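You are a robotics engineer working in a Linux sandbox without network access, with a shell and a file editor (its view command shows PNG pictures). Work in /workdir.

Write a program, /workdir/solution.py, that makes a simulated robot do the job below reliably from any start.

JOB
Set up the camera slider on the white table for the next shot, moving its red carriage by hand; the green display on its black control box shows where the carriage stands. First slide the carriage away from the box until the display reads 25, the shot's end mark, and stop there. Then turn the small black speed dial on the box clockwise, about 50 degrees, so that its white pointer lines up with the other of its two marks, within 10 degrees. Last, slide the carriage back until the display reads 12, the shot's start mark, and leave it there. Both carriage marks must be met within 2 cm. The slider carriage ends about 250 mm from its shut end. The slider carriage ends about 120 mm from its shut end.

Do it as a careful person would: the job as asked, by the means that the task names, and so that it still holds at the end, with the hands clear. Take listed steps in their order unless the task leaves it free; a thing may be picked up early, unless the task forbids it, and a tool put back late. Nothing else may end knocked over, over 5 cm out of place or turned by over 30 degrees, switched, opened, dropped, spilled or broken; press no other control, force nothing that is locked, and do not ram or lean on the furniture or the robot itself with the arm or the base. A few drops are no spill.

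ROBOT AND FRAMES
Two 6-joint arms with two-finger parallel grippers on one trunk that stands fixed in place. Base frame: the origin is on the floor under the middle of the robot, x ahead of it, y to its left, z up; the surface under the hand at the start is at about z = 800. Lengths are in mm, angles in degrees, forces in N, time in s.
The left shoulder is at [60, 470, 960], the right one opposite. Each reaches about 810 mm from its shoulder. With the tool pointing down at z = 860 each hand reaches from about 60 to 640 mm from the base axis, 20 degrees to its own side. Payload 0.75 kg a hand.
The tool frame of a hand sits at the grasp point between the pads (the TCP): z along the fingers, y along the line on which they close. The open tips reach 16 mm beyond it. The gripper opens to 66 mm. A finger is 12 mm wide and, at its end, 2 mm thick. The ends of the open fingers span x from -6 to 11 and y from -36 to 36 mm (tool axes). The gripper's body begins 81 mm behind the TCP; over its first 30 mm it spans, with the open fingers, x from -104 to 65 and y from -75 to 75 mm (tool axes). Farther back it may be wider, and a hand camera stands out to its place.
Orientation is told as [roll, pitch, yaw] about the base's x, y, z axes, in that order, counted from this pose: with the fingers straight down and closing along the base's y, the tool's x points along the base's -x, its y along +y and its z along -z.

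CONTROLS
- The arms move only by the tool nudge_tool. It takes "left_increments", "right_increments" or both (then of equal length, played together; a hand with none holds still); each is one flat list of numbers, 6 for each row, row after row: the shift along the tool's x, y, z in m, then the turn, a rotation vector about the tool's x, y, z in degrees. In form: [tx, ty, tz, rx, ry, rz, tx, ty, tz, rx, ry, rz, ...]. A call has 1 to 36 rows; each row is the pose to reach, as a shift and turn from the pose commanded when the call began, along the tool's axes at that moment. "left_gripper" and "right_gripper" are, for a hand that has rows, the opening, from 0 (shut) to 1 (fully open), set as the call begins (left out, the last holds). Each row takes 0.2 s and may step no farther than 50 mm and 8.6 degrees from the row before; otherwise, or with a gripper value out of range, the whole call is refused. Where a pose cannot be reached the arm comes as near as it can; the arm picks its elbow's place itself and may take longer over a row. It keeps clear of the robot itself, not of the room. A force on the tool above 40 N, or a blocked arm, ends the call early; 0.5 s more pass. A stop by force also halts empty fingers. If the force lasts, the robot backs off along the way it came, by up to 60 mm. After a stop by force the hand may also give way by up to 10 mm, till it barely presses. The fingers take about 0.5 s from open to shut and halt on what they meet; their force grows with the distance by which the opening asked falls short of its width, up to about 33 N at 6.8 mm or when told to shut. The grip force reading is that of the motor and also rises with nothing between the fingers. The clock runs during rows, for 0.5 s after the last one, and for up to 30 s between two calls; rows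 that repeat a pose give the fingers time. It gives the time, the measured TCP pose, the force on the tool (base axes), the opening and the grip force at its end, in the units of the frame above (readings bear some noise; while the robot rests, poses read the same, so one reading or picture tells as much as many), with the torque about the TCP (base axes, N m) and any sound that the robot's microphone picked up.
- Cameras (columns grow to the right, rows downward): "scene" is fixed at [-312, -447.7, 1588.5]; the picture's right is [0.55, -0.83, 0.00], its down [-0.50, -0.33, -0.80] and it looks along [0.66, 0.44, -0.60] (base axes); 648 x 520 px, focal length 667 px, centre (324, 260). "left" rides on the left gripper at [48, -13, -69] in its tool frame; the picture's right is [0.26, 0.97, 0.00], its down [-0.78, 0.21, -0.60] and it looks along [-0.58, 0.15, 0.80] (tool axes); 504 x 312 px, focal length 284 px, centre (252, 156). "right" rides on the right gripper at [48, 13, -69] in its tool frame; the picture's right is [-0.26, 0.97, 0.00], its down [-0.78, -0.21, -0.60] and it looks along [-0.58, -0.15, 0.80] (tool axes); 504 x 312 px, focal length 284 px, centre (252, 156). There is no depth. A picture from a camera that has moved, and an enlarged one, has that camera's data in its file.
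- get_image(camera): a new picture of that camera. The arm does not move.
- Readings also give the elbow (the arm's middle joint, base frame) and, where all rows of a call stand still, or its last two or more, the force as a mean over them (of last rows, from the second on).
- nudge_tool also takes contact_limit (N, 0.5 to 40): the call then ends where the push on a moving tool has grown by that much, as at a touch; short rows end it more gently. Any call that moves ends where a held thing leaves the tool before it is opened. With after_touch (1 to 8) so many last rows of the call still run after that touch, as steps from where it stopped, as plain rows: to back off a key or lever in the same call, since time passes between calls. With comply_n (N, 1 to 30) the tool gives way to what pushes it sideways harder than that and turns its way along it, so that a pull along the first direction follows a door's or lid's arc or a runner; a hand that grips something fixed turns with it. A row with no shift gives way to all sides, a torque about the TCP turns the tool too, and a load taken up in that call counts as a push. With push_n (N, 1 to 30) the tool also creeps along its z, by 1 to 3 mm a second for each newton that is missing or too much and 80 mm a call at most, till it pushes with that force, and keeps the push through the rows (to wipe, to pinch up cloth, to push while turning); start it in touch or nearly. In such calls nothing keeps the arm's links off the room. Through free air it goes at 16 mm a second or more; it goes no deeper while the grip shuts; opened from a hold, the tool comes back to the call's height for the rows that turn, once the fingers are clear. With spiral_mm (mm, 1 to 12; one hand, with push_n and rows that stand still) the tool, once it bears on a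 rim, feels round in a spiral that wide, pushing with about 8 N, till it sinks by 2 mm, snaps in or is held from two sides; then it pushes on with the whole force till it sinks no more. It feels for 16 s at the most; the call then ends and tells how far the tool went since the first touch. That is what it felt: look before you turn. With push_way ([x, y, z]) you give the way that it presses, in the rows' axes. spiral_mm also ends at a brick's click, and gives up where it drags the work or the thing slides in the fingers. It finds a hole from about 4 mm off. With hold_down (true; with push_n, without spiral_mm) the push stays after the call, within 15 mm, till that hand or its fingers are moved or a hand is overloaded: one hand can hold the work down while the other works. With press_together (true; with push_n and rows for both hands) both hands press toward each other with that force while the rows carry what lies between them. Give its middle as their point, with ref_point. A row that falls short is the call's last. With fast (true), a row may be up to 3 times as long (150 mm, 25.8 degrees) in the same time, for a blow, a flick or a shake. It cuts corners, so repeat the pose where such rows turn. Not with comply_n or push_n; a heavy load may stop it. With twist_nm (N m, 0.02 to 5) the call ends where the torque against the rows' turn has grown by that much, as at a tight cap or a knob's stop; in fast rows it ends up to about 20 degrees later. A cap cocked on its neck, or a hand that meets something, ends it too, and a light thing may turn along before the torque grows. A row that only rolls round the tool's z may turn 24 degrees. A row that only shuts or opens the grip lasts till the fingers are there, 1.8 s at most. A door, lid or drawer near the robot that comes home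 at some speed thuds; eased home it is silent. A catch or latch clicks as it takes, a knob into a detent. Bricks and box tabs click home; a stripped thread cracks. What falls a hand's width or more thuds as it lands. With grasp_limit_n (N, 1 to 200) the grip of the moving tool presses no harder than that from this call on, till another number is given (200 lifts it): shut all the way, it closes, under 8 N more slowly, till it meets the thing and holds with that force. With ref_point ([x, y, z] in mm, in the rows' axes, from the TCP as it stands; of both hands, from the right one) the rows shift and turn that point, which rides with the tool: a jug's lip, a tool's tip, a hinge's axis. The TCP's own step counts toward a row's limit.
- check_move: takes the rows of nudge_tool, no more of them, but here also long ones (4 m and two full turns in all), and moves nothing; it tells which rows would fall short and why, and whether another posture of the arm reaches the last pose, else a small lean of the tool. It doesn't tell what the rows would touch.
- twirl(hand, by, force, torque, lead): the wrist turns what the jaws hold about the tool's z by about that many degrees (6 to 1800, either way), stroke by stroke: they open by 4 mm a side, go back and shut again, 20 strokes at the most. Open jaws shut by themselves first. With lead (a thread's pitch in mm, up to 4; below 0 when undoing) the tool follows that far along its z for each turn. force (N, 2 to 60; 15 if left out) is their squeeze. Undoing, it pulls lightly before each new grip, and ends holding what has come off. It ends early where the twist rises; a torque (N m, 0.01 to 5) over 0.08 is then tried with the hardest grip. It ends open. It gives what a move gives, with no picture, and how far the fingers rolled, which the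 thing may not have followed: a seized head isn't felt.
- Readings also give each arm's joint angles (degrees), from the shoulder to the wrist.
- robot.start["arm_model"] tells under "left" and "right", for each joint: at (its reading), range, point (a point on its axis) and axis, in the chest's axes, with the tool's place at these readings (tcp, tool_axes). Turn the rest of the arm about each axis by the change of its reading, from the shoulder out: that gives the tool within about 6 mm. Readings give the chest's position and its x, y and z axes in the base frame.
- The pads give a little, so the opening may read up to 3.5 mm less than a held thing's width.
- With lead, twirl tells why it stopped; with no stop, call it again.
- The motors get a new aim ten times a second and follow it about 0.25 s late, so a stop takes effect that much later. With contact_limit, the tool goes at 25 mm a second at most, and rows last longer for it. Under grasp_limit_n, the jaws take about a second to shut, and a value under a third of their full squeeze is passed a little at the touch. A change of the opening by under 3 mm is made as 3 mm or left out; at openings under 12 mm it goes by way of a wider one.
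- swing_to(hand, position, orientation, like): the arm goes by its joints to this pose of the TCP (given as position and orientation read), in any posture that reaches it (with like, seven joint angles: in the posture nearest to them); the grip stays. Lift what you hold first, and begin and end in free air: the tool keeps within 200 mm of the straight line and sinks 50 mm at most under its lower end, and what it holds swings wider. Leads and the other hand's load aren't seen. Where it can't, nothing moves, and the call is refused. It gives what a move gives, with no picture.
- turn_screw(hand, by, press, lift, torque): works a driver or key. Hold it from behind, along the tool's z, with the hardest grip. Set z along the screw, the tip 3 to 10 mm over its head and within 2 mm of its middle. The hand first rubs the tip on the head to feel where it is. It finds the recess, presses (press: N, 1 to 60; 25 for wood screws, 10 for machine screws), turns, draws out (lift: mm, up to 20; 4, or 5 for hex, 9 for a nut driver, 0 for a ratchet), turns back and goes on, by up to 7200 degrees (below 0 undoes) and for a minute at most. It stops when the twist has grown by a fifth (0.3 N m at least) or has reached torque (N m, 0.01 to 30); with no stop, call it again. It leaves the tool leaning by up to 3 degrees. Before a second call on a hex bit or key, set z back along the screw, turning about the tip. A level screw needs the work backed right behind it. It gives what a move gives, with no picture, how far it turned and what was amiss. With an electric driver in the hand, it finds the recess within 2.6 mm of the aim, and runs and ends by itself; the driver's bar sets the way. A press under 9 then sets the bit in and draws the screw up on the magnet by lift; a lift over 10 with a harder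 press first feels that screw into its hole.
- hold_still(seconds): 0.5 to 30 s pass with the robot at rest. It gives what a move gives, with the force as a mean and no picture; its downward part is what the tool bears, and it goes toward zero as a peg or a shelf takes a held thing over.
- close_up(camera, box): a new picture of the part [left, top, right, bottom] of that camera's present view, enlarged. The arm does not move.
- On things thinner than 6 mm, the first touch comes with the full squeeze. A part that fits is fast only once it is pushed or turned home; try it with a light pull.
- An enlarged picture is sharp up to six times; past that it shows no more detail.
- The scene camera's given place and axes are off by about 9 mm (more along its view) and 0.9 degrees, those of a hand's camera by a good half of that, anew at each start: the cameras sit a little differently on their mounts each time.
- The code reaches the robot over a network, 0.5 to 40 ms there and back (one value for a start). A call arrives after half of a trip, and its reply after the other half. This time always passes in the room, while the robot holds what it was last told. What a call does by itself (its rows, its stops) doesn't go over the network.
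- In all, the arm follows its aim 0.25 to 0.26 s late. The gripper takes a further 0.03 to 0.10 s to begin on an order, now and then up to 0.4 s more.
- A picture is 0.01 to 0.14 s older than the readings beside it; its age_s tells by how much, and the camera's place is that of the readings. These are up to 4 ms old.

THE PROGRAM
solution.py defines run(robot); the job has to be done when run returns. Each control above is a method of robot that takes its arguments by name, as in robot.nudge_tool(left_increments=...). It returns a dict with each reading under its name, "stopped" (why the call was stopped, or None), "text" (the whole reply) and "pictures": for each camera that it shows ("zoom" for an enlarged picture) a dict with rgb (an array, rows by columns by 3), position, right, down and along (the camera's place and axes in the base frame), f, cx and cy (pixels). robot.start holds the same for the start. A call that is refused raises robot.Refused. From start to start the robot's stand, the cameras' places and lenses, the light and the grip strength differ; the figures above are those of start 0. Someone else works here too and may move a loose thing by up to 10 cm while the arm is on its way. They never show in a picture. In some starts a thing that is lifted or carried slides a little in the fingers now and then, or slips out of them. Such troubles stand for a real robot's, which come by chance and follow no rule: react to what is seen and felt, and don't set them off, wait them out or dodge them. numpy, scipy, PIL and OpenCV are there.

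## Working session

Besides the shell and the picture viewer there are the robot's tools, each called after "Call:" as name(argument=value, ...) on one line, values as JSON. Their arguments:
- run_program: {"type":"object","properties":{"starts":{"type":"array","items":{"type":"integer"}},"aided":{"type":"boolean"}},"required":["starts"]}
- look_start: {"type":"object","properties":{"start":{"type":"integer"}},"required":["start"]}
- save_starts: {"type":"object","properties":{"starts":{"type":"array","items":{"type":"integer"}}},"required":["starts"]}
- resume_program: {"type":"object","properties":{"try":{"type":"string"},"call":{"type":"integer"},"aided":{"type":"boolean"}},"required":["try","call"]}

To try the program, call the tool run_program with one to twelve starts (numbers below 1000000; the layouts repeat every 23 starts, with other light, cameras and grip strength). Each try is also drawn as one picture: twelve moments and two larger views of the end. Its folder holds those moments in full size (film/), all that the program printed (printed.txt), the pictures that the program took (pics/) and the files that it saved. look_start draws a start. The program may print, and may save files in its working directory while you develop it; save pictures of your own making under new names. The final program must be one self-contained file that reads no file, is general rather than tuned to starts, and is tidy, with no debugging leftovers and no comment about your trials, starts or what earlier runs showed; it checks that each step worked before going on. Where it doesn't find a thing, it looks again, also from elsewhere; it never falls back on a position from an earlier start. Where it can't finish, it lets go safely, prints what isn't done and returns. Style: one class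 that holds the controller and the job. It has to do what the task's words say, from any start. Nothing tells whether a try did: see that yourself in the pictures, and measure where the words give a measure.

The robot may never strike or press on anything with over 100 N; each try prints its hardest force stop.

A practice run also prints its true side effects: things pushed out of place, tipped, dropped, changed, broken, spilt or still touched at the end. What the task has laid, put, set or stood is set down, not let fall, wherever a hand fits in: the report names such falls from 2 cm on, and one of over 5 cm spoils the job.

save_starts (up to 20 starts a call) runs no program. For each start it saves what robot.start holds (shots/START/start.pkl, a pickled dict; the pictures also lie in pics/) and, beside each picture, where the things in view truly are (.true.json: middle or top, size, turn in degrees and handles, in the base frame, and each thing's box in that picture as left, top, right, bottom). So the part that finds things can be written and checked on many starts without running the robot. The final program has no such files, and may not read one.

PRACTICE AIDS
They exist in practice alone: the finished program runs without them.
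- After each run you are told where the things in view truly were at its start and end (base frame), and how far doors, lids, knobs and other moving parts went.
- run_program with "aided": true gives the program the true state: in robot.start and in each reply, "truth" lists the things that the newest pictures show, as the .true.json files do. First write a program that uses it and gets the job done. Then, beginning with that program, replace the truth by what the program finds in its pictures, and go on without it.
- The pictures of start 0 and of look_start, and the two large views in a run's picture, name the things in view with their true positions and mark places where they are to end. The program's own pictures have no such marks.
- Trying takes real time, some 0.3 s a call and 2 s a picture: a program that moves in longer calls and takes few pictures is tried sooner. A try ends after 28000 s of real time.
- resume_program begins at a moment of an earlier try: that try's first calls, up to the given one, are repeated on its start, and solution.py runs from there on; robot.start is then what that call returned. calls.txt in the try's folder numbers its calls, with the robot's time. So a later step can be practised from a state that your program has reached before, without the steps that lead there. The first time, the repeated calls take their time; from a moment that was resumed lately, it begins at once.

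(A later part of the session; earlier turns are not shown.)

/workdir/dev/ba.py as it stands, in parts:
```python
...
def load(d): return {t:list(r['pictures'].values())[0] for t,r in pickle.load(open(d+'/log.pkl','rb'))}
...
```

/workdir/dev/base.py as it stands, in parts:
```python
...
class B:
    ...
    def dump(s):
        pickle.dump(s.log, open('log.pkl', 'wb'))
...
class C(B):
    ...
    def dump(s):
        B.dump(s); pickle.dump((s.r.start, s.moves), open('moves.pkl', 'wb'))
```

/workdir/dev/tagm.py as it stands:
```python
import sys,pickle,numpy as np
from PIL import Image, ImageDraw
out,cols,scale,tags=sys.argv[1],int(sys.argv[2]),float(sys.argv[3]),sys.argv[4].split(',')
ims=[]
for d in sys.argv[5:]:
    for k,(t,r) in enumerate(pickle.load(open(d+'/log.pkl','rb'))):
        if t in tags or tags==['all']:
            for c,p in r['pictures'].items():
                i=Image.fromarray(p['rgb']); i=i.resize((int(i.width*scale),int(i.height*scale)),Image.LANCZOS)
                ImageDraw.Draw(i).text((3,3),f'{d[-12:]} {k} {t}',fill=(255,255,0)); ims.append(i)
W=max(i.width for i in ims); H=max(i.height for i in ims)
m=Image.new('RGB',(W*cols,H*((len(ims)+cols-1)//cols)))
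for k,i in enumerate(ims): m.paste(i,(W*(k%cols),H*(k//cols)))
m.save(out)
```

Call:
run_program(starts=[0,1,2], aided=true)

```text
start 0: the program ran to its end; ended at 67 s after 74 calls; force stops 0; side effects: none; picture: runs/006_start0/film.png
truly, at the start (base frame, mm): slider carriage middle [329.0, -160.0, 870.0], slid to 40.0 (shut 0.0, open 600.0); camera slider speed dial middle [355.0, -5.0, 871.0], turned to 0.0 degrees (shut 0.0, open 50.0); camera slider stop key middle [280.0, -5.0, 867.0], slid to -0.0 (shut 0.0, open 3.0)
truly, at the end (base frame, mm): slider carriage middle [329.0, -160.0, 870.0], slid to 40.0 (shut 0.0, open 600.0); camera slider speed dial middle [355.0, -5.0, 871.0], turned to 0.0 degrees (shut 0.0, open 50.0); camera slider stop key middle [280.0, -5.0, 867.0], slid to -0.0 (shut 0.0, open 3.0); camera slider far end key middle [280.0, 55.0, 867.0], slid to -0.0 (shut 0.0, open 3.0); camera slider start end key middle [280.0, 110.0, 867.0], slid to -0.0 (shut 0.0, open 3.0)
truly, parts that move: slider carriage slides from 0 (shut) to 600 (open) mm: 40 at the start, 40 to 40 on the way, 40 at the end; camera slider speed dial turns from 0 (shut) to 50 (open) degrees: 0 at the start, 0 to 0 on the way, 0 at the end; camera slider stop key slides from 0 (shut) to 3 (open) mm: -0 at the start, -0 to -0 on the way, -0 at the end; product turntable speed dial turns from 0 (shut) to 100 (open) degrees: 0 at the start, 0 to 0 on the way, 0 at the end; camera slider far end key slides from 0 (shut) to 3 (open) mm: -0 at the start, -0 to -0 on the way, -0 at the end; camera slider start end key slides from 0 (shut) to 3 (open) mm: -0 at the start, -0 to -0 on the way, -0 at the end; remote camera head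 turns from -25 (shut) to 60 (open) degrees: -0 at the start, -0 to -0 on the way, -0 at the end

start 1: the program ran to its end; ended at 65 s after 74 calls; force stops 0; side effects: none; picture: runs/006_start1/film.png
truly, at the start (base frame, mm): slider carriage middle [329.0, -60.0, 870.0], slid to 40.0 (shut 0.0, open 600.0); camera slider speed dial middle [355.0, 95.0, 871.0], turned to 0.0 degrees (shut 0.0, open 50.0); camera slider stop key middle [280.0, 95.0, 867.0], slid to -0.0 (shut 0.0, open 3.0); camera slider far end key middle [280.0, 155.0, 867.0], slid to -0.0 (shut 0.0, open 3.0); camera slider start end key middle [280.0, 210.0, 867.0], slid to -0.0 (shut 0.0, open 3.0)
truly, at the end (base frame, mm): slider carriage middle [329.0, -60.0, 870.0], slid to 40.0 (shut 0.0, open 600.0); camera slider speed dial middle [355.0, 95.0, 871.0], turned to 0.0 degrees (shut 0.0, open 50.0); camera slider stop key middle [280.0, 95.0, 867.0], slid to -0.0 (shut 0.0, open 3.0); camera slider far end key middle [280.0, 155.0, 867.0], slid to -0.0 (shut 0.0, open 3.0); camera slider start end key middle [280.0, 210.0, 867.0], slid to -0.0 (shut 0.0, open 3.0)
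truly, parts that move: slider carriage slides from 0 (shut) to 600 (open) mm: 40 at the start, 40 to 40 on the way, 40 at the end; camera slider speed dial turns from 0 (shut) to 50 (open) degrees: 0 at the start, 0 to 0 on the way, 0 at the end; camera slider stop key slides from 0 (shut) to 3 (open) mm: -0 at the start, -0 to -0 on the way, -0 at the end; camera slider far end key slides from 0 (shut) to 3 (open) mm: -0 at the start, -0 to -0 on the way, -0 at the end; camera slider start end key slides from 0 (shut) to 3 (open) mm: -0 at the start, -0 to -0 on the way, -0 at the end; remote camera head turns from -25 (shut) to 60 (open) degrees: -0 at the start, -0 to -0 on the way, -0 at the end

start 2: the program ran to its end; ended at 64 s after 74 calls; force stops 0; side effects: none; picture: runs/006_start2/film.png
truly, at the start (base frame, mm): slider carriage middle [329.0, -110.0, 870.0], slid to 40.0 (shut 0.0, open 600.0); camera slider speed dial middle [355.0, 45.0, 871.0], turned to 0.0 degrees (shut 0.0, open 50.0); camera slider stop key middle [280.0, 45.0, 867.0], slid to -0.0 (shut 0.0, open 3.0); camera slider far end key middle [280.0, 105.0, 867.0], slid to -0.0 (shut 0.0, open 3.0); camera slider start end key middle [280.0, 160.0, 867.0], slid to -0.0 (shut 0.0, open 3.0)
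truly, at the end (base frame, mm): slider carriage middle [329.0, -110.0, 870.0], slid to 40.0 (shut 0.0, open 600.0); camera slider speed dial middle [355.0, 45.0, 871.0], turned to 0.0 degrees (shut 0.0, open 50.0); camera slider stop key middle [280.0, 45.0, 867.0], slid to -0.0 (shut 0.0, open 3.0); camera slider far end key middle [280.0, 105.0, 867.0], slid to -0.0 (shut 0.0, open 3.0); camera slider start end key middle [280.0, 160.0, 867.0], slid to -0.0 (shut 0.0, open 3.0)
truly, parts that move: slider carriage slides from 0 (shut) to 600 (open) mm: 40 at the start, 40 to 40 on the way, 40 at the end; camera slider speed dial turns from 0 (shut) to 50 (open) degrees: 0 at the start, 0 to 0 on the way, 0 at the end; camera slider stop key slides from 0 (shut) to 3 (open) mm: -0 at the start, -0 to -0 on the way, -0 at the end; camera slider far end key slides from 0 (shut) to 3 (open) mm: -0 at the start, -0 to -0 on the way, -0 at the end; camera slider start end key slides from 0 (shut) to 3 (open) mm: -0 at the start, -0 to -0 on the way, -0 at the end; remote camera head turns from -25 (shut) to 60 (open) degrees: -0 at the start, -0 to -0 on the way, -0 at the end
```

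```bash
cd /workdir; python3 dev/tagm.py a.png 4 0.9 all runs/006_start1; cat > dev/joints.py <<'EOF'
import pickle,sys,numpy as np
from scipy.spatial.transform import Rotation as Rot
np.set_printoptions(precision=2,suppress=True,linewidth=200)
DOWN = np.diag([-1.0, 1.0, -1.0])
def rpy(o): return Rot.from_euler('xyz', o, degrees=True).as_matrix() @ DOWN
def jac(m,q):
    R=np.eye(3); t=np.zeros(3); A=[];P=[]
    for i in (0,1,3,4,5,6):
        a=R@m['axis'][i]; p=R@m['point'][i]+t; A.append(a); P.append(p)
        Q=Rot.from_rotvec(a*(q[i]-m['at'][i]),degrees=True).as_matrix(); R=Q@R; t=Q@(t-p)+p
    tcp=R@m['tcp']+t
    return np.array([np.r_[np.cross(a,tcp-p)*np.pi/180,a] for a,p in zip(A,P)]).T,tcp
if __name__=='__main__':
  st,mv=pickle.load(open(sys.argv[1]+'/moves.pkl','rb'))
  prev={h:np.array(st[h+'_joint angles']) for h in ('left','right')}
  for h,(p,R),r in mv:
    q=np.array(r[h+'_joint angles']); J,tcp=jac(st['arm_model'][h],q)
    e=np.r_[p-r[h+'_position'],Rot.from_matrix(R@rpy(r[h+'_orientation']).T).as_rotvec(degrees=True)]
    print(h[0],'dq',np.delete(q-prev[h],2).round(1),'lag',np.linalg.solve(J,e),'e',e[:3].round(1),'F',r[h+'_ft_force'],(tcp+r['chest position']-r[h+'_position']).round(1)); prev[h]=q
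EOF
python3 dev/joints.py runs/006_start1
```

```text
r dq [-35.2 -16.9  15.9   0.5   1.  -35.1] lag [ 0.15 -0.81  0.11 -0.37  0.07  0.09] e [-2.5 -1.2  3.4] F [13.2, 3.4, 6.3] [ 0.   0.  -0.3]
l dq [-16.4  -0.5  10.    0.2 -10.8 -16.1] lag [-0.12  0.59 -0.16 -0.14  0.14 -0.34] e [ 1.7  0.4 -4.2] F [3.1, -3.4, 5.9] [0.4 0.1 0.2]
l dq [ 15.2 -19.   28.6   0.   -8.2  15.1] lag [ 0.21 -1.    0.08  0.    0.12  0.11] e [-2.4  1.3  6.6] F [10.0, -16.5, 6.8] [ 0.1 -0.4 -0.1]
l dq [ 0.  -0.2  8.8  0.  -9.2  0.1] lag [ 0.15 -0.34  0.3  -0.04 -0.1  -0.04] e [-1.4  0.6  0.8] F [7.9, -11.6, 5.3] [ 0.3  0.3 -0.4]
l dq [ 0.1  0.  -7.5  0.   8.7  0. ] lag [ 0.08 -0.88 -1.04 -0.02  0.53 -0.01] e [-0.2 -0.6 11.5] F [1.0, -0.9, -8.8] [ 0.1  0.  -0.5]
l dq [ -3.6  -8.1   8.8  -0.1  -1.3 -18.6] lag [-0.25 -1.    0.51  0.03 -0.21 -0.35] e [-0.3  3.1  3.6] F [7.4, -14.3, 5.6] [-0.2  0.  -0.8]
l dq [ 3.6  6.1 -9.2  0.   1.8 18.4] lag [ 0.12  1.15 -0.73  0.01  0.17  0.22] e [ 1.2 -3.8 -4. ] F [-6.8, 14.7, -8.6] [-0.   0.3 -0.2]
l dq [  3.2   9.5 -13.2   0.    3.6  13.1] lag [ 0.09  0.91 -0.53  0.05  0.15  0.3 ] e [ 0.4 -2.8 -4.2] F [-7.6, 18.6, -9.7] [ 0.3 -0.2 -0. ]
l dq [ -3.   -7.2  12.1   0.   -3.5 -12.6] lag [-0.11 -1.06  0.34  0.03  0.05 -0.31] e [-0.9  3.   5.6] F [8.6, -16.9, 6.0] [ 0.3  0.  -0.7]
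l dq [-10.3   8.6 -12.9  11.7  12.3  -8.7] lag [-0.06  1.13 -0.83  0.24  0.36  0.14] e [ 1.8 -2.7 -3.9] F [-12.6, 13.6, -10.0] [-0.2  0.2  0. ]
l dq [-1.6  2.2  6.3  3.5 -5.5 -2.7] lag [-0.02  1.26 -0.19 -0.11  0.28 -0.12] e [ 1.1 -0.4 -8.1] F [1.4, -1.7, 6.7] [ 0.2 -0.2  0.4]
l dq [  0.  -21.2  26.9 -14.7 -16.6 -50.5] lag [-0.08 -1.03  0.35 -0.49 -0.13 -0.31] e [0.3 3.  4.3] F [10.2, -13.6, 3.2] [-0.4  0.   0.1]
l dq [-15.3  -4.2   4.8  -0.1  -0.7 -65.4] lag [ 0.02 -0.93  0.13 -0.42  0.1  -0.11] e [-0.8  2.1  4.5] F [12.6, -9.8, 3.7] [ 0.  -0.  -0.1]
l dq [ 19.7  19.6 -20.6   0.   -0.4 139.4] lag [ 0.4   1.1  -0.76 -0.31  0.3   0.54] e [ 0.2 -3.4 -4.2] F [-10.2, 14.8, -6.7] [-0.2  0.3 -0.1]
l dq [ -1.2  10.2 -15.3  -0.1   5.4  68.5] lag [-0.06  0.75 -0.48 -0.25  0.04  0.35] e [ 2.4 -0.8 -3.7] F [-13.6, 16.7, -5.9] [-0.5  0.1  0. ]
l dq [-0.1  1.6  6.   0.  -8.1  0.2] lag [ 0.02  0.57  0.86 -0.27 -0.62  0.16] e [-0.5  1.9 -9.2] F [1.1, -1.6, 6.3] [-0.5  0.4  0.1]
l dq [ 0.   1.2  2.9  0.  -4.1  0. ] lag [ 0.04  0.72  0.8  -0.27 -0.71  0.21] e [ -0.7   1.8 -10.1] F [2.5, -2.7, 6.1] [-0.5  0.1 -0.5]
l dq [  0.    0.    0.8   0.   -0.9 -64.7] lag [ 0.03  0.73 -0.06 -0.23  0.31 -0.2 ] e [-0.4  1.3 -5.8] F [-2.3, 2.5, 2.5] [-0.5  0.1 -0.2]
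l dq [ 0.   0.  -2.3  0.   3.9 -0.1] lag [ 0.06 -0.56 -0.68 -0.34  0.44  0.04] e [ 1.7 -1.1  8.1] F [-6.3, 6.1, -7.0] [ 0.  -0.3  0.3]
l dq [ -0.1   0.   -0.5   0.    0.6 -49.9] lag [ 0.09 -0.47 -0.21 -0.37 -0.03 -0.12] e [ 1.2 -0.7  5. ] F [-3.8, 4.7, -3.4] [ 0.3  0.3 -0.2]
l dq [ 0.   0.   0.   0.   0.  -0.2] lag [ 0.05 -0.56 -0.42 -0.28  0.22  0.02] e [ 1.3 -0.8  6.8] F [-3.5, 3.4, -5.7] [ 0.4  0.2 -0.4]
l dq [ 0.   0.  -0.1  0.   0.4  0. ] lag [ 0.04 -0.64 -0.56 -0.28  0.21  0.01] e [ 1.8 -1.3  8.1] F [-5.0, 6.4, -8.1] [ 0.4  0.4 -0.6]
l dq [ 0.   0.  -0.3  0.   0.3  0. ] lag [ 0.06 -0.73 -0.58 -0.32  0.24  0.03] e [ 1.8 -1.3  9. ] F [-5.1, 5.9, -7.1] [ 0.6  0.1 -0.2]
l dq [ 0.  -0.1 -0.3  0.   0.4  0. ] lag [ 0.06 -0.79 -0.5  -0.37  0.13  0.04] e [ 1.9 -1.2  9.1] F [-4.1, 5.2, -8.1] [0.7 0.2 0.3]
l dq [ 0.   0.  -0.2  0.   0.3  0. ] lag [ 0.06 -0.88 -0.53 -0.28  0.21  0.02] e [ 1.6 -1.3 10. ] F [-3.9, 4.6, -7.6] [0.3 0.2 0.2]
l dq [ 0.1  0.  -0.4  0.   0.4  0. ] lag [ 0.03 -0.94 -0.47 -0.28  0.2  -0.01] e [ 1.6 -0.9 10.2] F [-3.7, 5.3, -7.0] [-0.1 -0.2  0.5]
l dq [ 0.   0.  -0.3  0.   0.3  0. ] lag [ 0.05 -0.96 -0.44 -0.28  0.19  0.01] e [ 1.4 -0.9 10.2] F [-4.0, 4.3, -7.8] [-0.1 -0.5 -0. ]
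l dq [0.  0.  0.  0.  0.3 0. ] lag [ 0.05 -1.06 -0.6  -0.28  0.23  0.01] e [ 1.8 -1.4 11.8] F [-3.5, 2.8, -8.1] [-0.3 -0.2 -0.4]
l dq [ 0.   0.  -0.1  0.   0.   0. ] lag [ 0.07 -0.88 -0.39 -0.32 -0.02  0.14] e [ 1.7 -1.3  9.3] F [-2.5, 2.1, -6.2] [-0.1 -0.4 -0.4]
l dq [-0.1  0.   0.   0.  -0.2  0. ] lag [ 0.07 -0.83 -0.07 -0.32 -0.18  0.14] e [ 1.1 -0.6  7.2] F [0.4, -2.0, -2.7] [ 0.3  0.2 -0.5]
l dq [ 0.  -0.1  0.   0.  -0.4  0. ] lag [ 0.09 -0.77  0.26 -0.36 -0.2   0.16] e [0.2 0.5 5.1] F [4.9, -7.0, 1.4] [0.3 0.2 0.2]
l dq [ 0.   0.   0.   0.  -0.3  0. ] lag [ 0.07 -0.71  0.51 -0.32 -0.2   0.13] e [-0.5  1.4  3.3] F [8.7, -11.5, 2.8] [0.3 0.3 0.4]
l dq [ 0.   0.   0.3  0.  -0.3  0. ] lag [ 0.05 -0.52  0.38 -0.27 -0.17  0.1 ] e [-0.2  1.1  2.4] F [9.1, -11.4, 4.3] [ 0.4  0.3 -0. ]
l dq [ 0.   0.   0.3  0.  -0.3  0. ] lag [ 0.04 -0.46  0.39 -0.27 -0.25  0.09] e [0.  1.  1.8] F [8.0, -10.9, 4.1] [ 0.4  0.4 -0.2]
l dq [ 0.   0.   0.3  0.  -0.5  0. ] lag [ 0.06 -0.36  0.25 -0.32 -0.07  0.02] e [0.  1.  1.7] F [8.6, -11.2, 4.5] [0.6 0.1 0.2]
l dq [ 0.   0.   0.3  0.  -0.3  0. ] lag [ 0.08 -0.34  0.4  -0.32 -0.24  0.04] e [-0.2  1.   0.8] F [8.3, -11.1, 2.9] [ 0.2  0.4 -0.2]
l dq [ 0.   0.   0.2  0.  -0.3  0. ] lag [ 0.08 -0.21  0.38 -0.37 -0.21  0.06] e [-0.1  1.1 -0.2] F [7.7, -9.0, 3.5] [ 0.4  0.4 -0.3]
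l dq [ 0.   0.   0.3  0.  -0.4  0. ] lag [ 0.07 -0.11  0.31 -0.32 -0.16  0.04] e [-0.1  1.  -0.7] F [7.3, -8.3, 3.9] [ 0.4  0.3 -0.3]
l dq [-37.8 -35.5  21.8   0.5  15.2 -13.1] lag [ 0.36 -0.94 -0.89 -0.75  0.37  0.65] e [0.1 0.7 9.6] F [2.3, -0.8, -9.1] [ 0.1 -0.2 -0.3]
r dq [ 27.7  35.5 -34.4  -0.1  -1.7  27.7] lag [ 0.27  0.66 -0.84 -0.29  0.16  0.23] e [ 1.3  2.8 -1. ] F [-15.6, -15.0, -9.7] [ 0.2 -0.2 -0.4]
r dq [ 27.3   8.3 -13.7  -0.6   5.2  12.3] lag [ 0.01  0.61 -0.84  0.31  0.32 -0.02] e [-0.4  2.1 -1. ] F [-8.7, -25.4, -12.0] [-0.3 -0.3  0.3]
r dq [  0.    0.   12.    0.1 -10.5   0.1] lag [ 0.01 -1.52  0.52  0.26 -0.41 -0.17] e [-1.4 -0.9 10.5] F [8.8, 21.9, 4.5] [-0.4  0.  -0.2]
r dq [ -1.    5.9 -12.7  -0.2   5.4 -45.9] lag [-0.27  0.08  0.25  0.4  -0.39 -0.51] e [ 1.3  0.3 -2. ] F [-11.6, -26.8, -10.1] [-0.1  0.2  0.6]
r dq [ -6.4  13.9 -26.4   0.   11.5 -41.7] lag [-0.2  -0.05  1.22  0.37 -0.23 -0.17] e [ 0.1 -1.4 -5.5] F [-3.3, -4.3, 1.9] [ 0.3  0.  -0.1]
r dq [ 10.3 -16.2  40.4 -10.9 -25.1 105.8] lag [ 0.12 -2.16  0.8  -0.1  -0.26  0.36] e [-1.4 -1.8 15.5] F [6.9, 21.9, 1.8] [ 0.   0.  -0.2]
r dq [ -7.    4.9 -10.8  11.    7.8  -7.7] lag [-0.16  0.09  0.14  0.36 -0.29 -0.04] e [ 0.5  0.4 -1.6] F [-12.6, -25.9, -7.4] [-0.2  0.3  0.3]
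r dq [  0.8  -0.1   4.6 -10.5  -8.3   1.6] lag [ 0.16 -1.29  0.91 -0.21 -0.61  0.3 ] e [-1.1 -0.4  7.7] F [9.8, 17.8, 5.1] [-0.1  0.1  0.4]
```

View /workdir/a.png

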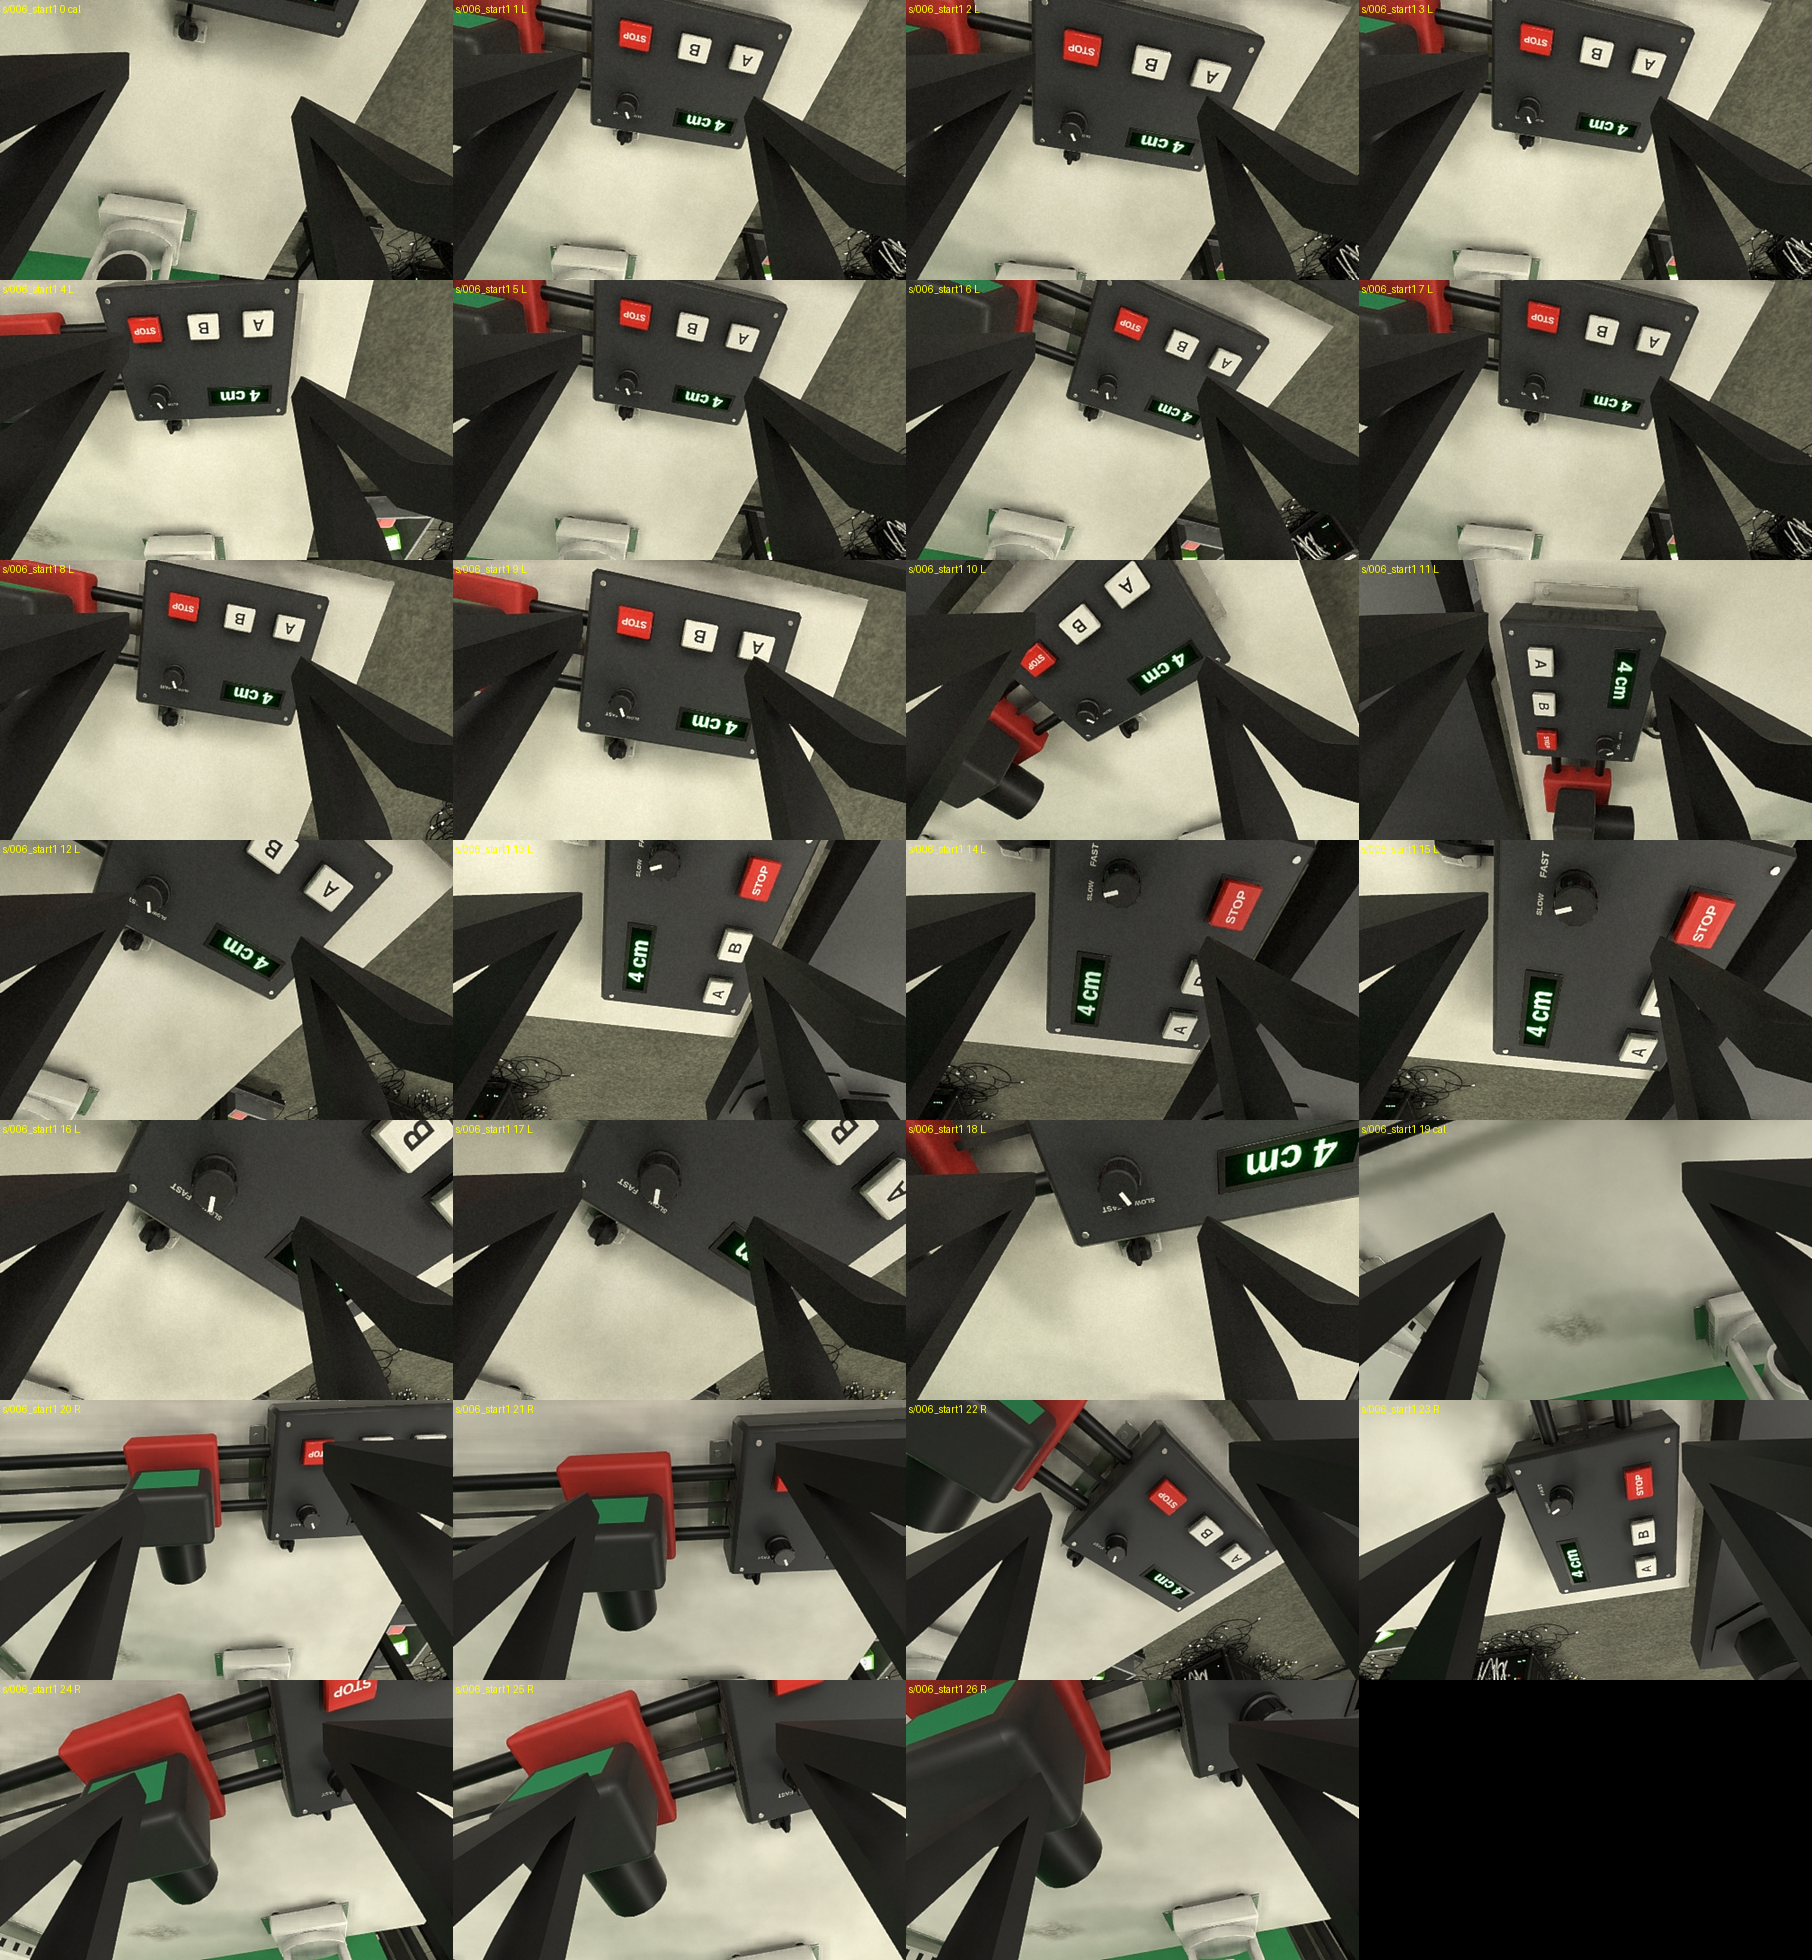

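```bash
cd /workdir; cat > dev/vis.py <<'EOF'
import numpy as np, cv2
from scipy.optimize import least_squares
from scipy.spatial.transform import Rotation as Rot
KEYS = {'STOP': (-75, 0, 10), 'B': (-75, 60, 10), 'A': (-75, 115, 10)}
SCREWS = [(x, y, 1.2) for x in (-103, 33) for y in (-33, 143)]
DISPLAY = (10, 95, 1)
def turn(v): return Rot.from_rotvec(v, degrees=True).as_matrix()
def view_of(p):
    return dict(rgb=p['rgb'], R=np.array([p['right'], p['down'], p['along']], float).T, p=np.array(p['position'], float), f=p['f'], c=np.array([p['cx'], p['cy']]))
def moved(v, R, t): return dict(v, R=R @ v['R'], p=R @ v['p'] + t)
def project(v, X):
    q = (np.asarray(X, float) - v['p']) @ v['R']
    return v['c'] + v['f'] * q[..., :2] / np.maximum(q[..., 2:], 1e-3)
def on_plane(v, uv, z):
    uv = np.asarray(uv, float)
    d = np.concatenate([(uv - v['c']) / v['f'], np.ones(uv.shape[:-1] + (1,))], -1) @ v['R'].T
    return v['p'] + d * (z - v['p'][2]) / np.minimum(d[..., 2:], -1e-6)
def plan(v, centre, hx, hy, step):
    x, y = np.meshgrid(np.arange(hx, -hx - 1e-6, -step), np.arange(hy, -hy - 1e-6, -step), indexing='ij')
    X = np.stack([x, y, 0 * x], -1) + centre
    uv = (project(v, X) - .5).astype(np.float32)
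    return cv2.remap(v['rgb'], uv[..., 0], uv[..., 1], cv2.INTER_LINEAR).astype(np.float32), X
def redmask(rgb):
    r, g, b = np.moveaxis(rgb.astype(np.float32), -1, 0)
    return (r > 1.7 * g) & (r > 1.7 * b) & (r > 45)
def greenmask(rgb):
    r, g, b = np.moveaxis(rgb.astype(np.float32), -1, 0)
    return (g > 1.15 * r + 8) & (g > 1.05 * b + 5) & (g > 50)
def islands(mask):
    n, lab = cv2.connectedComponents(mask.astype(np.uint8))
    rim = set(np.r_[lab[0], lab[-1], lab[:, 0], lab[:, -1]])
    return [lab == i for i in range(1, n) if i not in rim]
def find_keys(v, z):
    n, lab, st, ce = cv2.connectedComponentsWithStats(cv2.morphologyEx(redmask(v['rgb']).astype(np.uint8), cv2.MORPH_CLOSE, np.ones((3, 3))))
    best = (0, None)
    for i in range(1, n):
        if st[i, 4] < 25: continue
        hull = cv2.convexHull(np.argwhere(lab == i)[:, ::-1].astype(np.float32) + .5)[:, 0]
        pts = on_plane(v, hull, z)
        (x, y), size, _ = cv2.minAreaRect(pts[:, :2].astype(np.float32))
        if not (17 < min(size) and max(size) < 55): continue
        img, X = plan(v, (x, y, z), 170, 170, 1)
        white = cv2.blur(img.min(-1), (9, 9))
        for a in np.radians(np.arange(0, 360, 2)):
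            for s in (.86, .93, 1, 1.07, 1.14):
                M = s * np.array([[np.cos(a), -np.sin(a)], [np.sin(a), np.cos(a)]])
                q = np.rint(170 - np.array([(0, 60), (0, 115), (0, 30), (0, 87.5), (30, 60), (30, 115), (30, 0)]) @ M.T).astype(int)
                w = white[q[:, 0], q[:, 1]]
                sc = w[:2].min() / (w[2:].max() + 10)
                if sc > best[0]: best = (sc, img, X, q, w, (x, y, z))
    if best[0] < 1.3: return None
    sc, img, X, q, w, stop = best
    pts = [np.array(stop)]
    blobs = islands(img.min(-1) > (w[:2].min() + w[2:].max()) / 2)
    for k in q[:2]:
        c = [X[m].mean(0) for m in blobs if 350 < m.sum() < 1600]
        c = [p for p in c if np.linalg.norm(p - X[k[0], k[1]]) < 14]
        if not c: return None
        pts.append(c[0])
    return np.array(pts)
def fit(v, prior, X, uv, sig, sp, sr):
    def at(x): return dict(prior, p=prior['p'] + x[:3], R=turn(x[3:]) @ prior['R'])
    def res(x): return np.r_[((project(at(x), X) - uv) / np.reshape(sig, (-1, 1))).ravel(), x[:3] / sp, x[3:] / sr]
    x0 = np.r_[v['p'] - prior['p'], Rot.from_matrix(v['R'] @ prior['R'].T).as_rotvec(degrees=True)]
    s = least_squares(res, x0, loss='soft_l1', f_scale=2)
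    return at(s.x)
def screw(v, c, reach):
    img, X = plan(v, c, reach + 6, reach + 6, .4)
    g = img.mean(-1)
    yy, xx = np.mgrid[-13:14, -13:14] * .4; r = np.hypot(xx, yy)
    core = cv2.filter2D(g, -1, (r < 1.6) / (r < 1.6).sum())
    ringk = ((r > 4.2) & (r < 5.2)).astype(np.uint8)
    sm = cv2.GaussianBlur(g, (0, 0), 1.5)
    ring = cv2.dilate(sm, ringk); low = cv2.erode(sm, ringk)
    sc = ((core - ring) / (ring + 10) * (low > 3))[15:-15, 15:-15]
    i, j = np.array(np.unravel_index(sc.argmax(), sc.shape)) + 15
    if sc.max() < .18: return None
    w = g[i - 13:i + 14, j - 13:j + 14]; bg = np.median(w[ringk > 0])
    m = (w > bg + .4 * (core[i, j] - bg)) & (r < 4.2)
    if not 8 < m.sum() * .16 < 42: return None
    return X[i - 13:i + 14, j - 13:j + 14][m].mean(0)
def legend(v, name):
    c = np.array(KEYS[name], float)
    for _ in range(2):
        img, X = plan(v, c, 6.5 if name == 'STOP' else 9, 14 if name == 'STOP' else 11, .25)
        g = img[..., 1] if name == 'STOP' else -img[..., 1]
        lo, hi = np.percentile(g, (30, 97))
        if hi - lo < 25 or (img[..., 0] < 40).mean() > .3: return None
        w = np.clip((g - lo) / (hi - lo) * 2 - .5, 0, 1)
        c = (X * w[..., None]).sum((0, 1)) / w.sum()
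    rim = np.r_[w[0], w[-1], w[:, 0], w[:, -1]]
    return c if rim.mean() < .1 else None
def pointer(v, z=24.5):
    img, X = plan(v, (0, 0, z), 14, 14, .2)
    g = cv2.morphologyEx(img.mean(-1), cv2.MORPH_OPEN, cv2.getStructuringElement(cv2.MORPH_ELLIPSE, (5, 5)))
    lo, hi = np.median(g), g.max()
    for m in islands(g > (lo + hi) / 2):
        if 7 < m.sum() * .04 < 30 and g[m].max() > .9 * hi:
            P = X[m]; c = P.mean(0); d = np.linalg.svd((P - c)[:, :2], full_matrices=False)[2][0]
            d *= np.sign(d @ c[:2])
            return c, np.degrees(np.arctan2(d[1], d[0])), m.sum() * .04, np.ptp((P - c)[:, :2] @ d)
def glow(v, reach):
    img, X = plan(v, DISPLAY, 12 + reach, 32 + reach, .5)
    m = greenmask(img)
    if m.sum() < 200: return None
    P = X[m]; return (np.percentile(P, 1, 0) + np.percentile(P, 99, 0)) / 2
def refine(v, prior, sp, sr, keys=None):
    if keys is not None:
        X = [np.array(k, float) for k in KEYS.values()]; uv = list(keys)
        v = fit(v, prior, np.array(X), np.array(uv), 1.5, sp, sr)
        g = glow(v, 12)
        if g is not None:
            v = fit(v, prior, np.array(X + [DISPLAY]), np.array(uv + [project(v, g)]), [1.5] * 3 + [3], sp, sr)
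    for reach in (8, 3):
        found = {}
        for k in KEYS:
            p = legend(v, k)
            if p is not None: found[k] = (KEYS[k], project(v, p), .7)
        for k, s in enumerate(SCREWS):
            p = screw(v, s, reach)
            if p is not None: found[k] = (s, project(v, p), .3)
        if not found: return v, found
        X, uv, sig = map(np.array, zip(*found.values()))
        v = fit(v, prior, X, uv, sig, sp, sr)
    return v, found
def locate(v, z=870):
    k = find_keys(v, z)
    if k is None: return None
    d = k[2] - k[0]; R = turn([0, 0, np.degrees(np.arctan2(d[1], d[0])) - 90])
    o = k[0] - R @ KEYS['STOP']
    w = moved(v, R.T, -R.T @ o)
    return refine(w, w, 30, 4, project(v, k))
EOF
cat > dev/t1.py <<'EOF'
import sys,pickle,json,time; sys.path.insert(0,'dev')
from vis import *
from joints import rpy
np.set_printoptions(precision=1,suppress=True,linewidth=200)
OBS=[]
for d in sys.argv[1:]:
    st,mv=pickle.load(open(d+'/moves.pkl','rb'))
    o=np.array([t for t in st['truth'] if t['name']=='camera slider speed dial'][0]['pivot'])
    last=None
    for i,(t,r) in enumerate(pickle.load(open(d+'/log.pkl','rb'))):
        if t=='cal': last=None; continue
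        (h,p),=r['pictures'].items(); v=view_of(p); t0=time.time()
        out=locate(v)
        rd=moved(v,np.eye(3),-o); how='keys'
        if out is None and last is not None:
            tcp=np.array(r[h+'_position'])-o
            w=dict(rd,R=last[0]@rd['R'],p=tcp+last[1]+last[0]@(rd['p']-tcp)); out=refine(w,w,5,2); how='prior'
        if out is None: print(i,h,None); continue
        w,found=out
        E=w['R']@rd['R'].T; tcp=np.array(r[h+'_position'])-o; te=w['p']+E@(tcp-rd['p'])-tcp
        if len(found)>=4: last=(E,te)
        rs={k:(on_plane(w,x[1],x[0][2])-x[0])[:2] for k,x in found.items()}
        P=pointer(w)
        if len(found)>=5: OBS.append((w,found,P))
        print(i,h[0],how,'rot',Rot.from_matrix(E).as_rotvec(degrees=True),'tcp',te,list(found),'max %.2f'%max([np.linalg.norm(x) for x in rs.values()]+[0]),None if P is None else (P[0][:2],round(float(P[1]),1)),'%.2fs'%(time.time()-t0))
pickle.dump([(dict(w,rgb=None),f,P) for w,f,P in OBS],open('obs.pkl','wb'))
EOF
python3 dev/t1.py runs/006_start*
```

```text
Traceback (most recent call last):
  File "/workdir/dev/t1.py", line 20, in <module>
    E=w['R']@rd['R'].T; tcp=np.array(r[h+'_position'])-o; te=w['p']+E@(tcp-rd['p'])-tcp
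                                     ~^^^^^^^^^^^^^^^
KeyError: 'left_position'
```

```bash
cd /workdir; python3 - <<'EOF'
import re
s=open('dev/t1.py').read()
s=s.replace("(h,p),=r['pictures'].items(); v=view_of(p)","(h,p),=r['pictures'].items(); mm=[m[2] for m in mv if m[0]==h]; r=mm[i if h=='left' else i+1-19] ; v=view_of(p)")
open('dev/t1.py','w').write(s)
EOF
python3 -c "
import pickle
l=pickle.load(open('runs/006_start0/log.pkl','rb')); print({k:v for k,v in l[1][1].items() if k!='pictures' and k!='truth'})"; python3 dev/t1.py runs/006_start*
```

```text
{'stopped': None, 'text': 'taken', 'taken': ''}
1 l keys rot [ 0.   0.  -3.5] tcp [-8.2 -6.5  0. ] ['STOP', 'B', 'A', 0, 1, 3] max 3.26 (array([5. , 1.6]), 23.3) 0.07s
2 l keys rot [-0.  -0.  -3.1] tcp [-7.9 -6.9  0. ] ['STOP', 'B', 0, 1, 3] max 5.19 (array([4.1, 1.8]), 24.0) 0.06s
3 l keys rot [ 0.   0.  -3.4] tcp [-11.6  -5.6  -0. ] ['STOP', 'B', 'A', 0, 1, 3] max 3.67 (array([6.3, 1.7]), 25.4) 0.06s
4 l keys rot [ 0.   0.  -2.9] tcp [-10.4 -10.3  -0. ] ['STOP', 'B', 'A', 0, 2, 3] max 4.23 (array([5.1, 1.3]), 23.7) 0.09s
5 l keys rot [ 0.  0. -4.] tcp [-10.5  -5.1  -0. ] ['STOP', 'B', 'A', 0, 1, 3] max 3.22 (array([5. , 1.6]), 21.6) 0.06s
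6 l keys rot [ 0.   0.  -3.9] tcp [-10.7  -2.9   0. ] ['STOP', 'B', 'A', 0, 1, 2, 3] max 2.93 (array([5.4, 2.7]), 24.0) 0.08s
7 l keys rot [ 0.   0.  -3.2] tcp [-10.  -9.  -0.] ['STOP', 'B', 'A', 0, 1, 2, 3] max 3.15 (array([5.3, 1.7]), 23.6) 0.06s
8 l keys rot [ 0.   0.  -3.6] tcp [ -9.4 -10.9   0. ] ['STOP', 'B', 'A', 0, 1, 2, 3] max 3.93 (array([2.9, 1.6]), 22.9) 0.06s
9 l keys rot [-0.  -0.  -3.2] tcp [ -7.4 -11.6   0. ] ['STOP', 'B', 0, 2, 3] max 4.88 (array([1.8, 1.3]), 24.0) 0.08s
10 l prior rot [ 0.  -0.  -3.2] tcp [ -7.4 -11.6   0. ] ['B', 2] max 4.30 (array([1.9, 0.4]), 20.7) 0.02s
11 l keys rot [ 0.   0.  -3.2] tcp [ -4.9 -24.2  -0. ] ['STOP', 0] max 3.20 (array([ 0.7, -1.6]), 22.8) 0.06s
12 l prior rot [-0.  -0.  -3.2] tcp [ -7.4 -11.6   0. ] [2] max 3.71 (array([ 5.8, -2.8]), 24.1) 0.02s
13 l prior rot [-0.   0.  -3.2] tcp [ -7.4 -11.6   0. ] [3] max 2.98 None 0.02s
14 l keys rot [ 0.  -0.  -4.7] tcp [ -9.5 -11.1  -0. ] ['STOP'] max 1.61 (array([8.7, 5.5]), 80.3) 0.06s
15 l prior rot [-0.   0.  -3.2] tcp [ -7.4 -11.6   0. ] ['STOP'] max 5.07 (array([ 1.7, -2.1]), 18.8) 0.05s
16 l prior rot [-0.  -0.  -3.2] tcp [ -7.4 -11.6   0. ] [2] max 5.96 (array([ 1.4, -5.1]), -155.2) 0.02s
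17 l prior rot [-0.  -0.  -3.2] tcp [ -7.4 -11.6   0. ] [2] max 5.24 (array([ 3.9, -4.3]), 23.7) 0.02s
18 l prior rot [-0.  -0.  -3.2] tcp [ -7.4 -11.6   0. ] [] max 0.00 (array([ 2.7, -6.3]), -156.3) 0.04s
20 r keys rot [-0.   0.   2.7] tcp [ 8.6  8.7 -0. ] ['STOP', 'B', 'A', 0, 2] max 2.87 (array([4.2, 1.9]), 25.2) 0.06s
21 r prior rot [-0.   0.   2.7] tcp [ 8.6  8.7 -0. ] [0, 2] max 4.38 (array([ 6.1, -0.7]), 24.7) 0.02s
22 r keys rot [-0.  -0.   3.1] tcp [ 2.1  6.7 -0. ] ['STOP', 'B', 'A', 0, 2, 3] max 4.79 (array([3.7, 2. ]), 25.0) 0.06s
23 r keys rot [-0.  -0.   2.8] tcp [0.4 1.7 0. ] ['STOP', 'B', 'A', 1, 2, 3] max 4.26 (array([5.5, 1.5]), 24.9) 0.06s
24 r prior rot [-0.   0.   2.8] tcp [0.4 1.7 0. ] ['STOP'] max 9.28 None 0.04s
25 r prior rot [0.  0.  2.8] tcp [0.4 1.7 0. ] [] max 0.00 None 0.04s
26 r prior rot [ 0.  -0.   2.8] tcp [0.4 1.7 0. ] [] max 0.00 (array([ 3.8, -6.6]), 24.5) 0.02s
1 l keys rot [-0.  0. -3.] tcp [-0.9  6.4  0. ] ['STOP', 'B', 'A', 1, 2, 3] max 4.34 (array([4.3, 1.8]), 22.6) 0.06s
2 l keys rot [ 0.   0.  -2.7] tcp [ 0.9  6.4 -0. ] ['STOP', 'B', 1, 2, 3] max 5.14 (array([4. , 1.7]), 24.1) 0.06s
3 l keys rot [-0.  0. -3.] tcp [-1.   6.2 -0. ] ['STOP', 'B', 'A', 1, 2, 3] max 4.33 (array([4.5, 1.8]), 23.8) 0.06s
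4 l keys rot [ 0.  0. -3.] tcp [-0.7  1.7 -0. ] ['STOP', 'B', 'A', 0, 1, 2, 3] max 5.02 (array([4.1, 0.7]), 25.3) 0.09s
5 l keys rot [ 0.   0.  -3.1] tcp [-1.6  6.8  0. ] ['STOP', 'B', 'A', 1, 2, 3] max 4.02 (array([4.7, 1.9]), 23.5) 0.06s
6 l keys rot [-0.   0.  -3.3] tcp [-1.9 10.5 -0. ] ['STOP', 'B', 'A', 0, 1, 2, 3] max 3.95 (array([4.6, 2.5]), 23.5) 0.08s
7 l keys rot [ 0.  0. -3.] tcp [-1.1  6.3 -0. ] ['STOP', 'B', 'A', 1, 2, 3] max 4.32 (array([4.4, 1.9]), 25.0) 0.07s
8 l keys rot [ 0.   0.  -3.3] tcp [-1.3  1.5  0. ] ['STOP', 'B', 'A', 0, 1, 2, 3] max 4.07 (array([2.7, 1.5]), 24.5) 0.06s
9 l keys rot [ 0.   0.  -3.5] tcp [ 0.3  0.8 -0. ] ['STOP', 'B', 0, 1, 2, 3] max 4.66 (array([1.8, 0.5]), 24.6) 0.07s
10 l keys rot [-0.   0.  -2.6] tcp [ 0.7 -8.  -0. ] ['STOP', 'B', 2] max 4.65 (array([ 2.5, -0.9]), 23.1) 0.06s
11 l keys rot [ 0.  0. -3.] tcp [ -4.5 -26.1   0. ] ['STOP', 0] max 3.06 (array([-0. , -3.6]), -154.6) 0.06s
12 l prior rot [ 0.  -0.  -3.5] tcp [0.3 0.8 0. ] [] max 0.00 (array([ 5.5, -4.8]), 23.0) 0.01s
13 l keys rot [ 0.  -0.  -3.6] tcp [-15.3   7.5   0. ] ['STOP', 'B', 3] max 5.51 (array([-0.5,  2.4]), 24.3) 0.06s
14 l prior rot [ 0.   0.  -3.5] tcp [ 0.3  0.8 -0. ] [] max 0.00 None 0.05s
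15 l prior rot [ 0.  -0.  -3.5] tcp [ 0.3  0.8 -0. ] [] max 0.00 None 0.05s
16 l prior rot [ 0.   0.  -3.5] tcp [0.3 0.8 0. ] [] max 0.00 (array([ 3.7, -6.9]), 24.4) 0.02s
17 l prior rot [-0.   0.  -3.5] tcp [0.3 0.8 0. ] [] max 0.00 (array([ 4.5, -6.2]), 24.6) 0.02s
18 l prior rot [ 0.  -0.  -3.5] tcp [0.3 0.8 0. ] [] max 0.00 (array([ 0.1, -1.6]), -156.3) 0.04s
20 right None
21 right None
22 r keys rot [-0.   0.  -2.9] tcp [ 2.3 16.2  0. ] ['STOP', 'B', 0, 2] max 3.04 (array([5.2, 4.4]), 25.6) 0.07s
23 r keys rot [-0.  -0.  -1.8] tcp [-3.8 20.  -0. ] ['STOP', 'B', 0, 2] max 4.39 (array([2.9, 5.5]), 25.6) 0.06s
24 r prior rot [ 0.  -0.  -1.8] tcp [-3.8 20.  -0. ] [] max 0.00 None 0.04s
25 r prior rot [ 0.   0.  -1.8] tcp [-3.8 20.  -0. ] [] max 0.00 None 0.01s
26 r prior rot [-0.   0.  -1.8] tcp [-3.8 20.  -0. ] [] max 0.00 None 0.01s
1 l keys rot [-0.   0.  -0.2] tcp [-6.   4.2  0. ] ['STOP', 'B', 'A', 1] max 4.42 None 0.10s
2 l keys rot [-0.   0.   0.3] tcp [-4.3  5.3  0. ] ['STOP', 'B', 'A', 0] max 4.60 None 0.08s
3 l keys rot [ 0.   0.  -0.2] tcp [-7.3  4.3  0. ] ['STOP', 'B', 'A'] max 4.66 None 0.08s
4 l keys rot [-0.  -0.   0.4] tcp [-7.4  0.  -0. ] ['STOP', 'B', 'A', 0, 1] max 3.09 None 0.06s
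5 l keys rot [-0.   0.  -0.4] tcp [-7.4  4.6  0. ] ['STOP', 'B', 'A', 1] max 4.32 None 0.08s
6 l keys rot [-0.  -0.  -1.5] tcp [-7.2  7.9 -0. ] ['STOP', 'B', 0] max 3.05 None 0.08s
7 l keys rot [-0.   0.  -0.1] tcp [-6.7  3.   0. ] ['STOP', 'B', 'A', 1] max 4.34 None 0.09s
8 l keys rot [-0.  0. -1.] tcp [-5.8  0.2  0. ] ['STOP', 'B', 'A', 0, 1, 2] max 3.53 None 0.07s
9 l keys rot [-0.   0.  -0.8] tcp [-3.3  0.2 -0. ] ['STOP', 'B', 'A', 0, 1, 2] max 3.33 (array([6.6, 0.4]), 23.9) 0.06s
10 l keys rot [0.  0.  0.6] tcp [-4.7 -7.7  0. ] ['STOP', 'B', 'A'] max 2.17 None 0.07s
11 l keys rot [ 0.   0.  -0.1] tcp [ -7.7 -24.9  -0. ] ['STOP'] max 2.88 None 0.06s
12 l prior rot [ 0.   0.  -0.8] tcp [-3.3  0.2 -0. ] ['A', 1] max 3.44 (array([ 7.5, -5.9]), 23.8) 0.02s
13 l keys rot [-0.  -0.  -1.8] tcp [-13.8   8.    0. ] ['STOP', 'B', 'A'] max 4.03 (array([3.9, 1.6]), 24.6) 0.06s
14 l keys rot [-0.   0.  -1.4] tcp [-12.3   8.6   0. ] ['STOP', 'B', 'A', 0, 1] max 4.34 (array([3. , 1.6]), 24.9) 0.06s
15 l keys rot [-0.  -0.  -1.6] tcp [-11.3   8.9  -0. ] ['STOP', 'A', 0] max 4.62 (array([2.3, 1.4]), 24.6) 0.05s
16 l prior rot [-0.  -0.  -1.4] tcp [-12.3   8.6   0. ] [] max 0.00 (array([-7.4,  1.9]), -157.3) 0.01s
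17 l prior rot [-0.  -0.  -1.4] tcp [-12.3   8.6   0. ] [] max 0.00 (array([-5.8,  2.4]), -157.0) 0.01s
18 l prior rot [-0.   0.  -1.4] tcp [-12.3   8.6  -0. ] [] max 0.00 (array([-9.4,  8.4]), -157.5) 0.03s
20 r keys rot [-0.  -0.  -0.5] tcp [ 7.4 -2.7  0. ] ['STOP', 'B', 0, 2] max 2.33 (array([6.4, 3.9]), 26.4) 0.05s
21 r prior rot [-0.  -0.  -0.5] tcp [ 7.4 -2.7  0. ] [0, 2] max 3.68 (array([8.5, 1.5]), 25.5) 0.02s
22 r keys rot [-0.  0. -1.] tcp [ 3.2  1.6 -0. ] ['STOP', 'B', 'A', 0, 2, 3] max 2.39 (array([6.2, 3.5]), 26.8) 0.06s
23 r keys rot [-0.  -0.  -1.3] tcp [ 0.6  2.7 -0. ] ['STOP', 'B', 'A', 0, 1, 2, 3] max 2.07 (array([5.5, 3.5]), 25.5) 0.06s
24 r prior rot [-0.  -0.  -1.3] tcp [ 0.7  2.7 -0. ] ['STOP', 2] max 3.85 None 0.04s
25 r prior rot [-0.   0.  -1.3] tcp [ 0.7  2.7 -0. ] [2] max 4.02 (array([ 6. , -9.7]), 21.1) 0.02s
26 r prior rot [ 0.   0.  -1.3] tcp [ 0.6  2.7 -0. ] [2] max 3.24 (array([4. , 5.2]), 24.8) 0.02s
```

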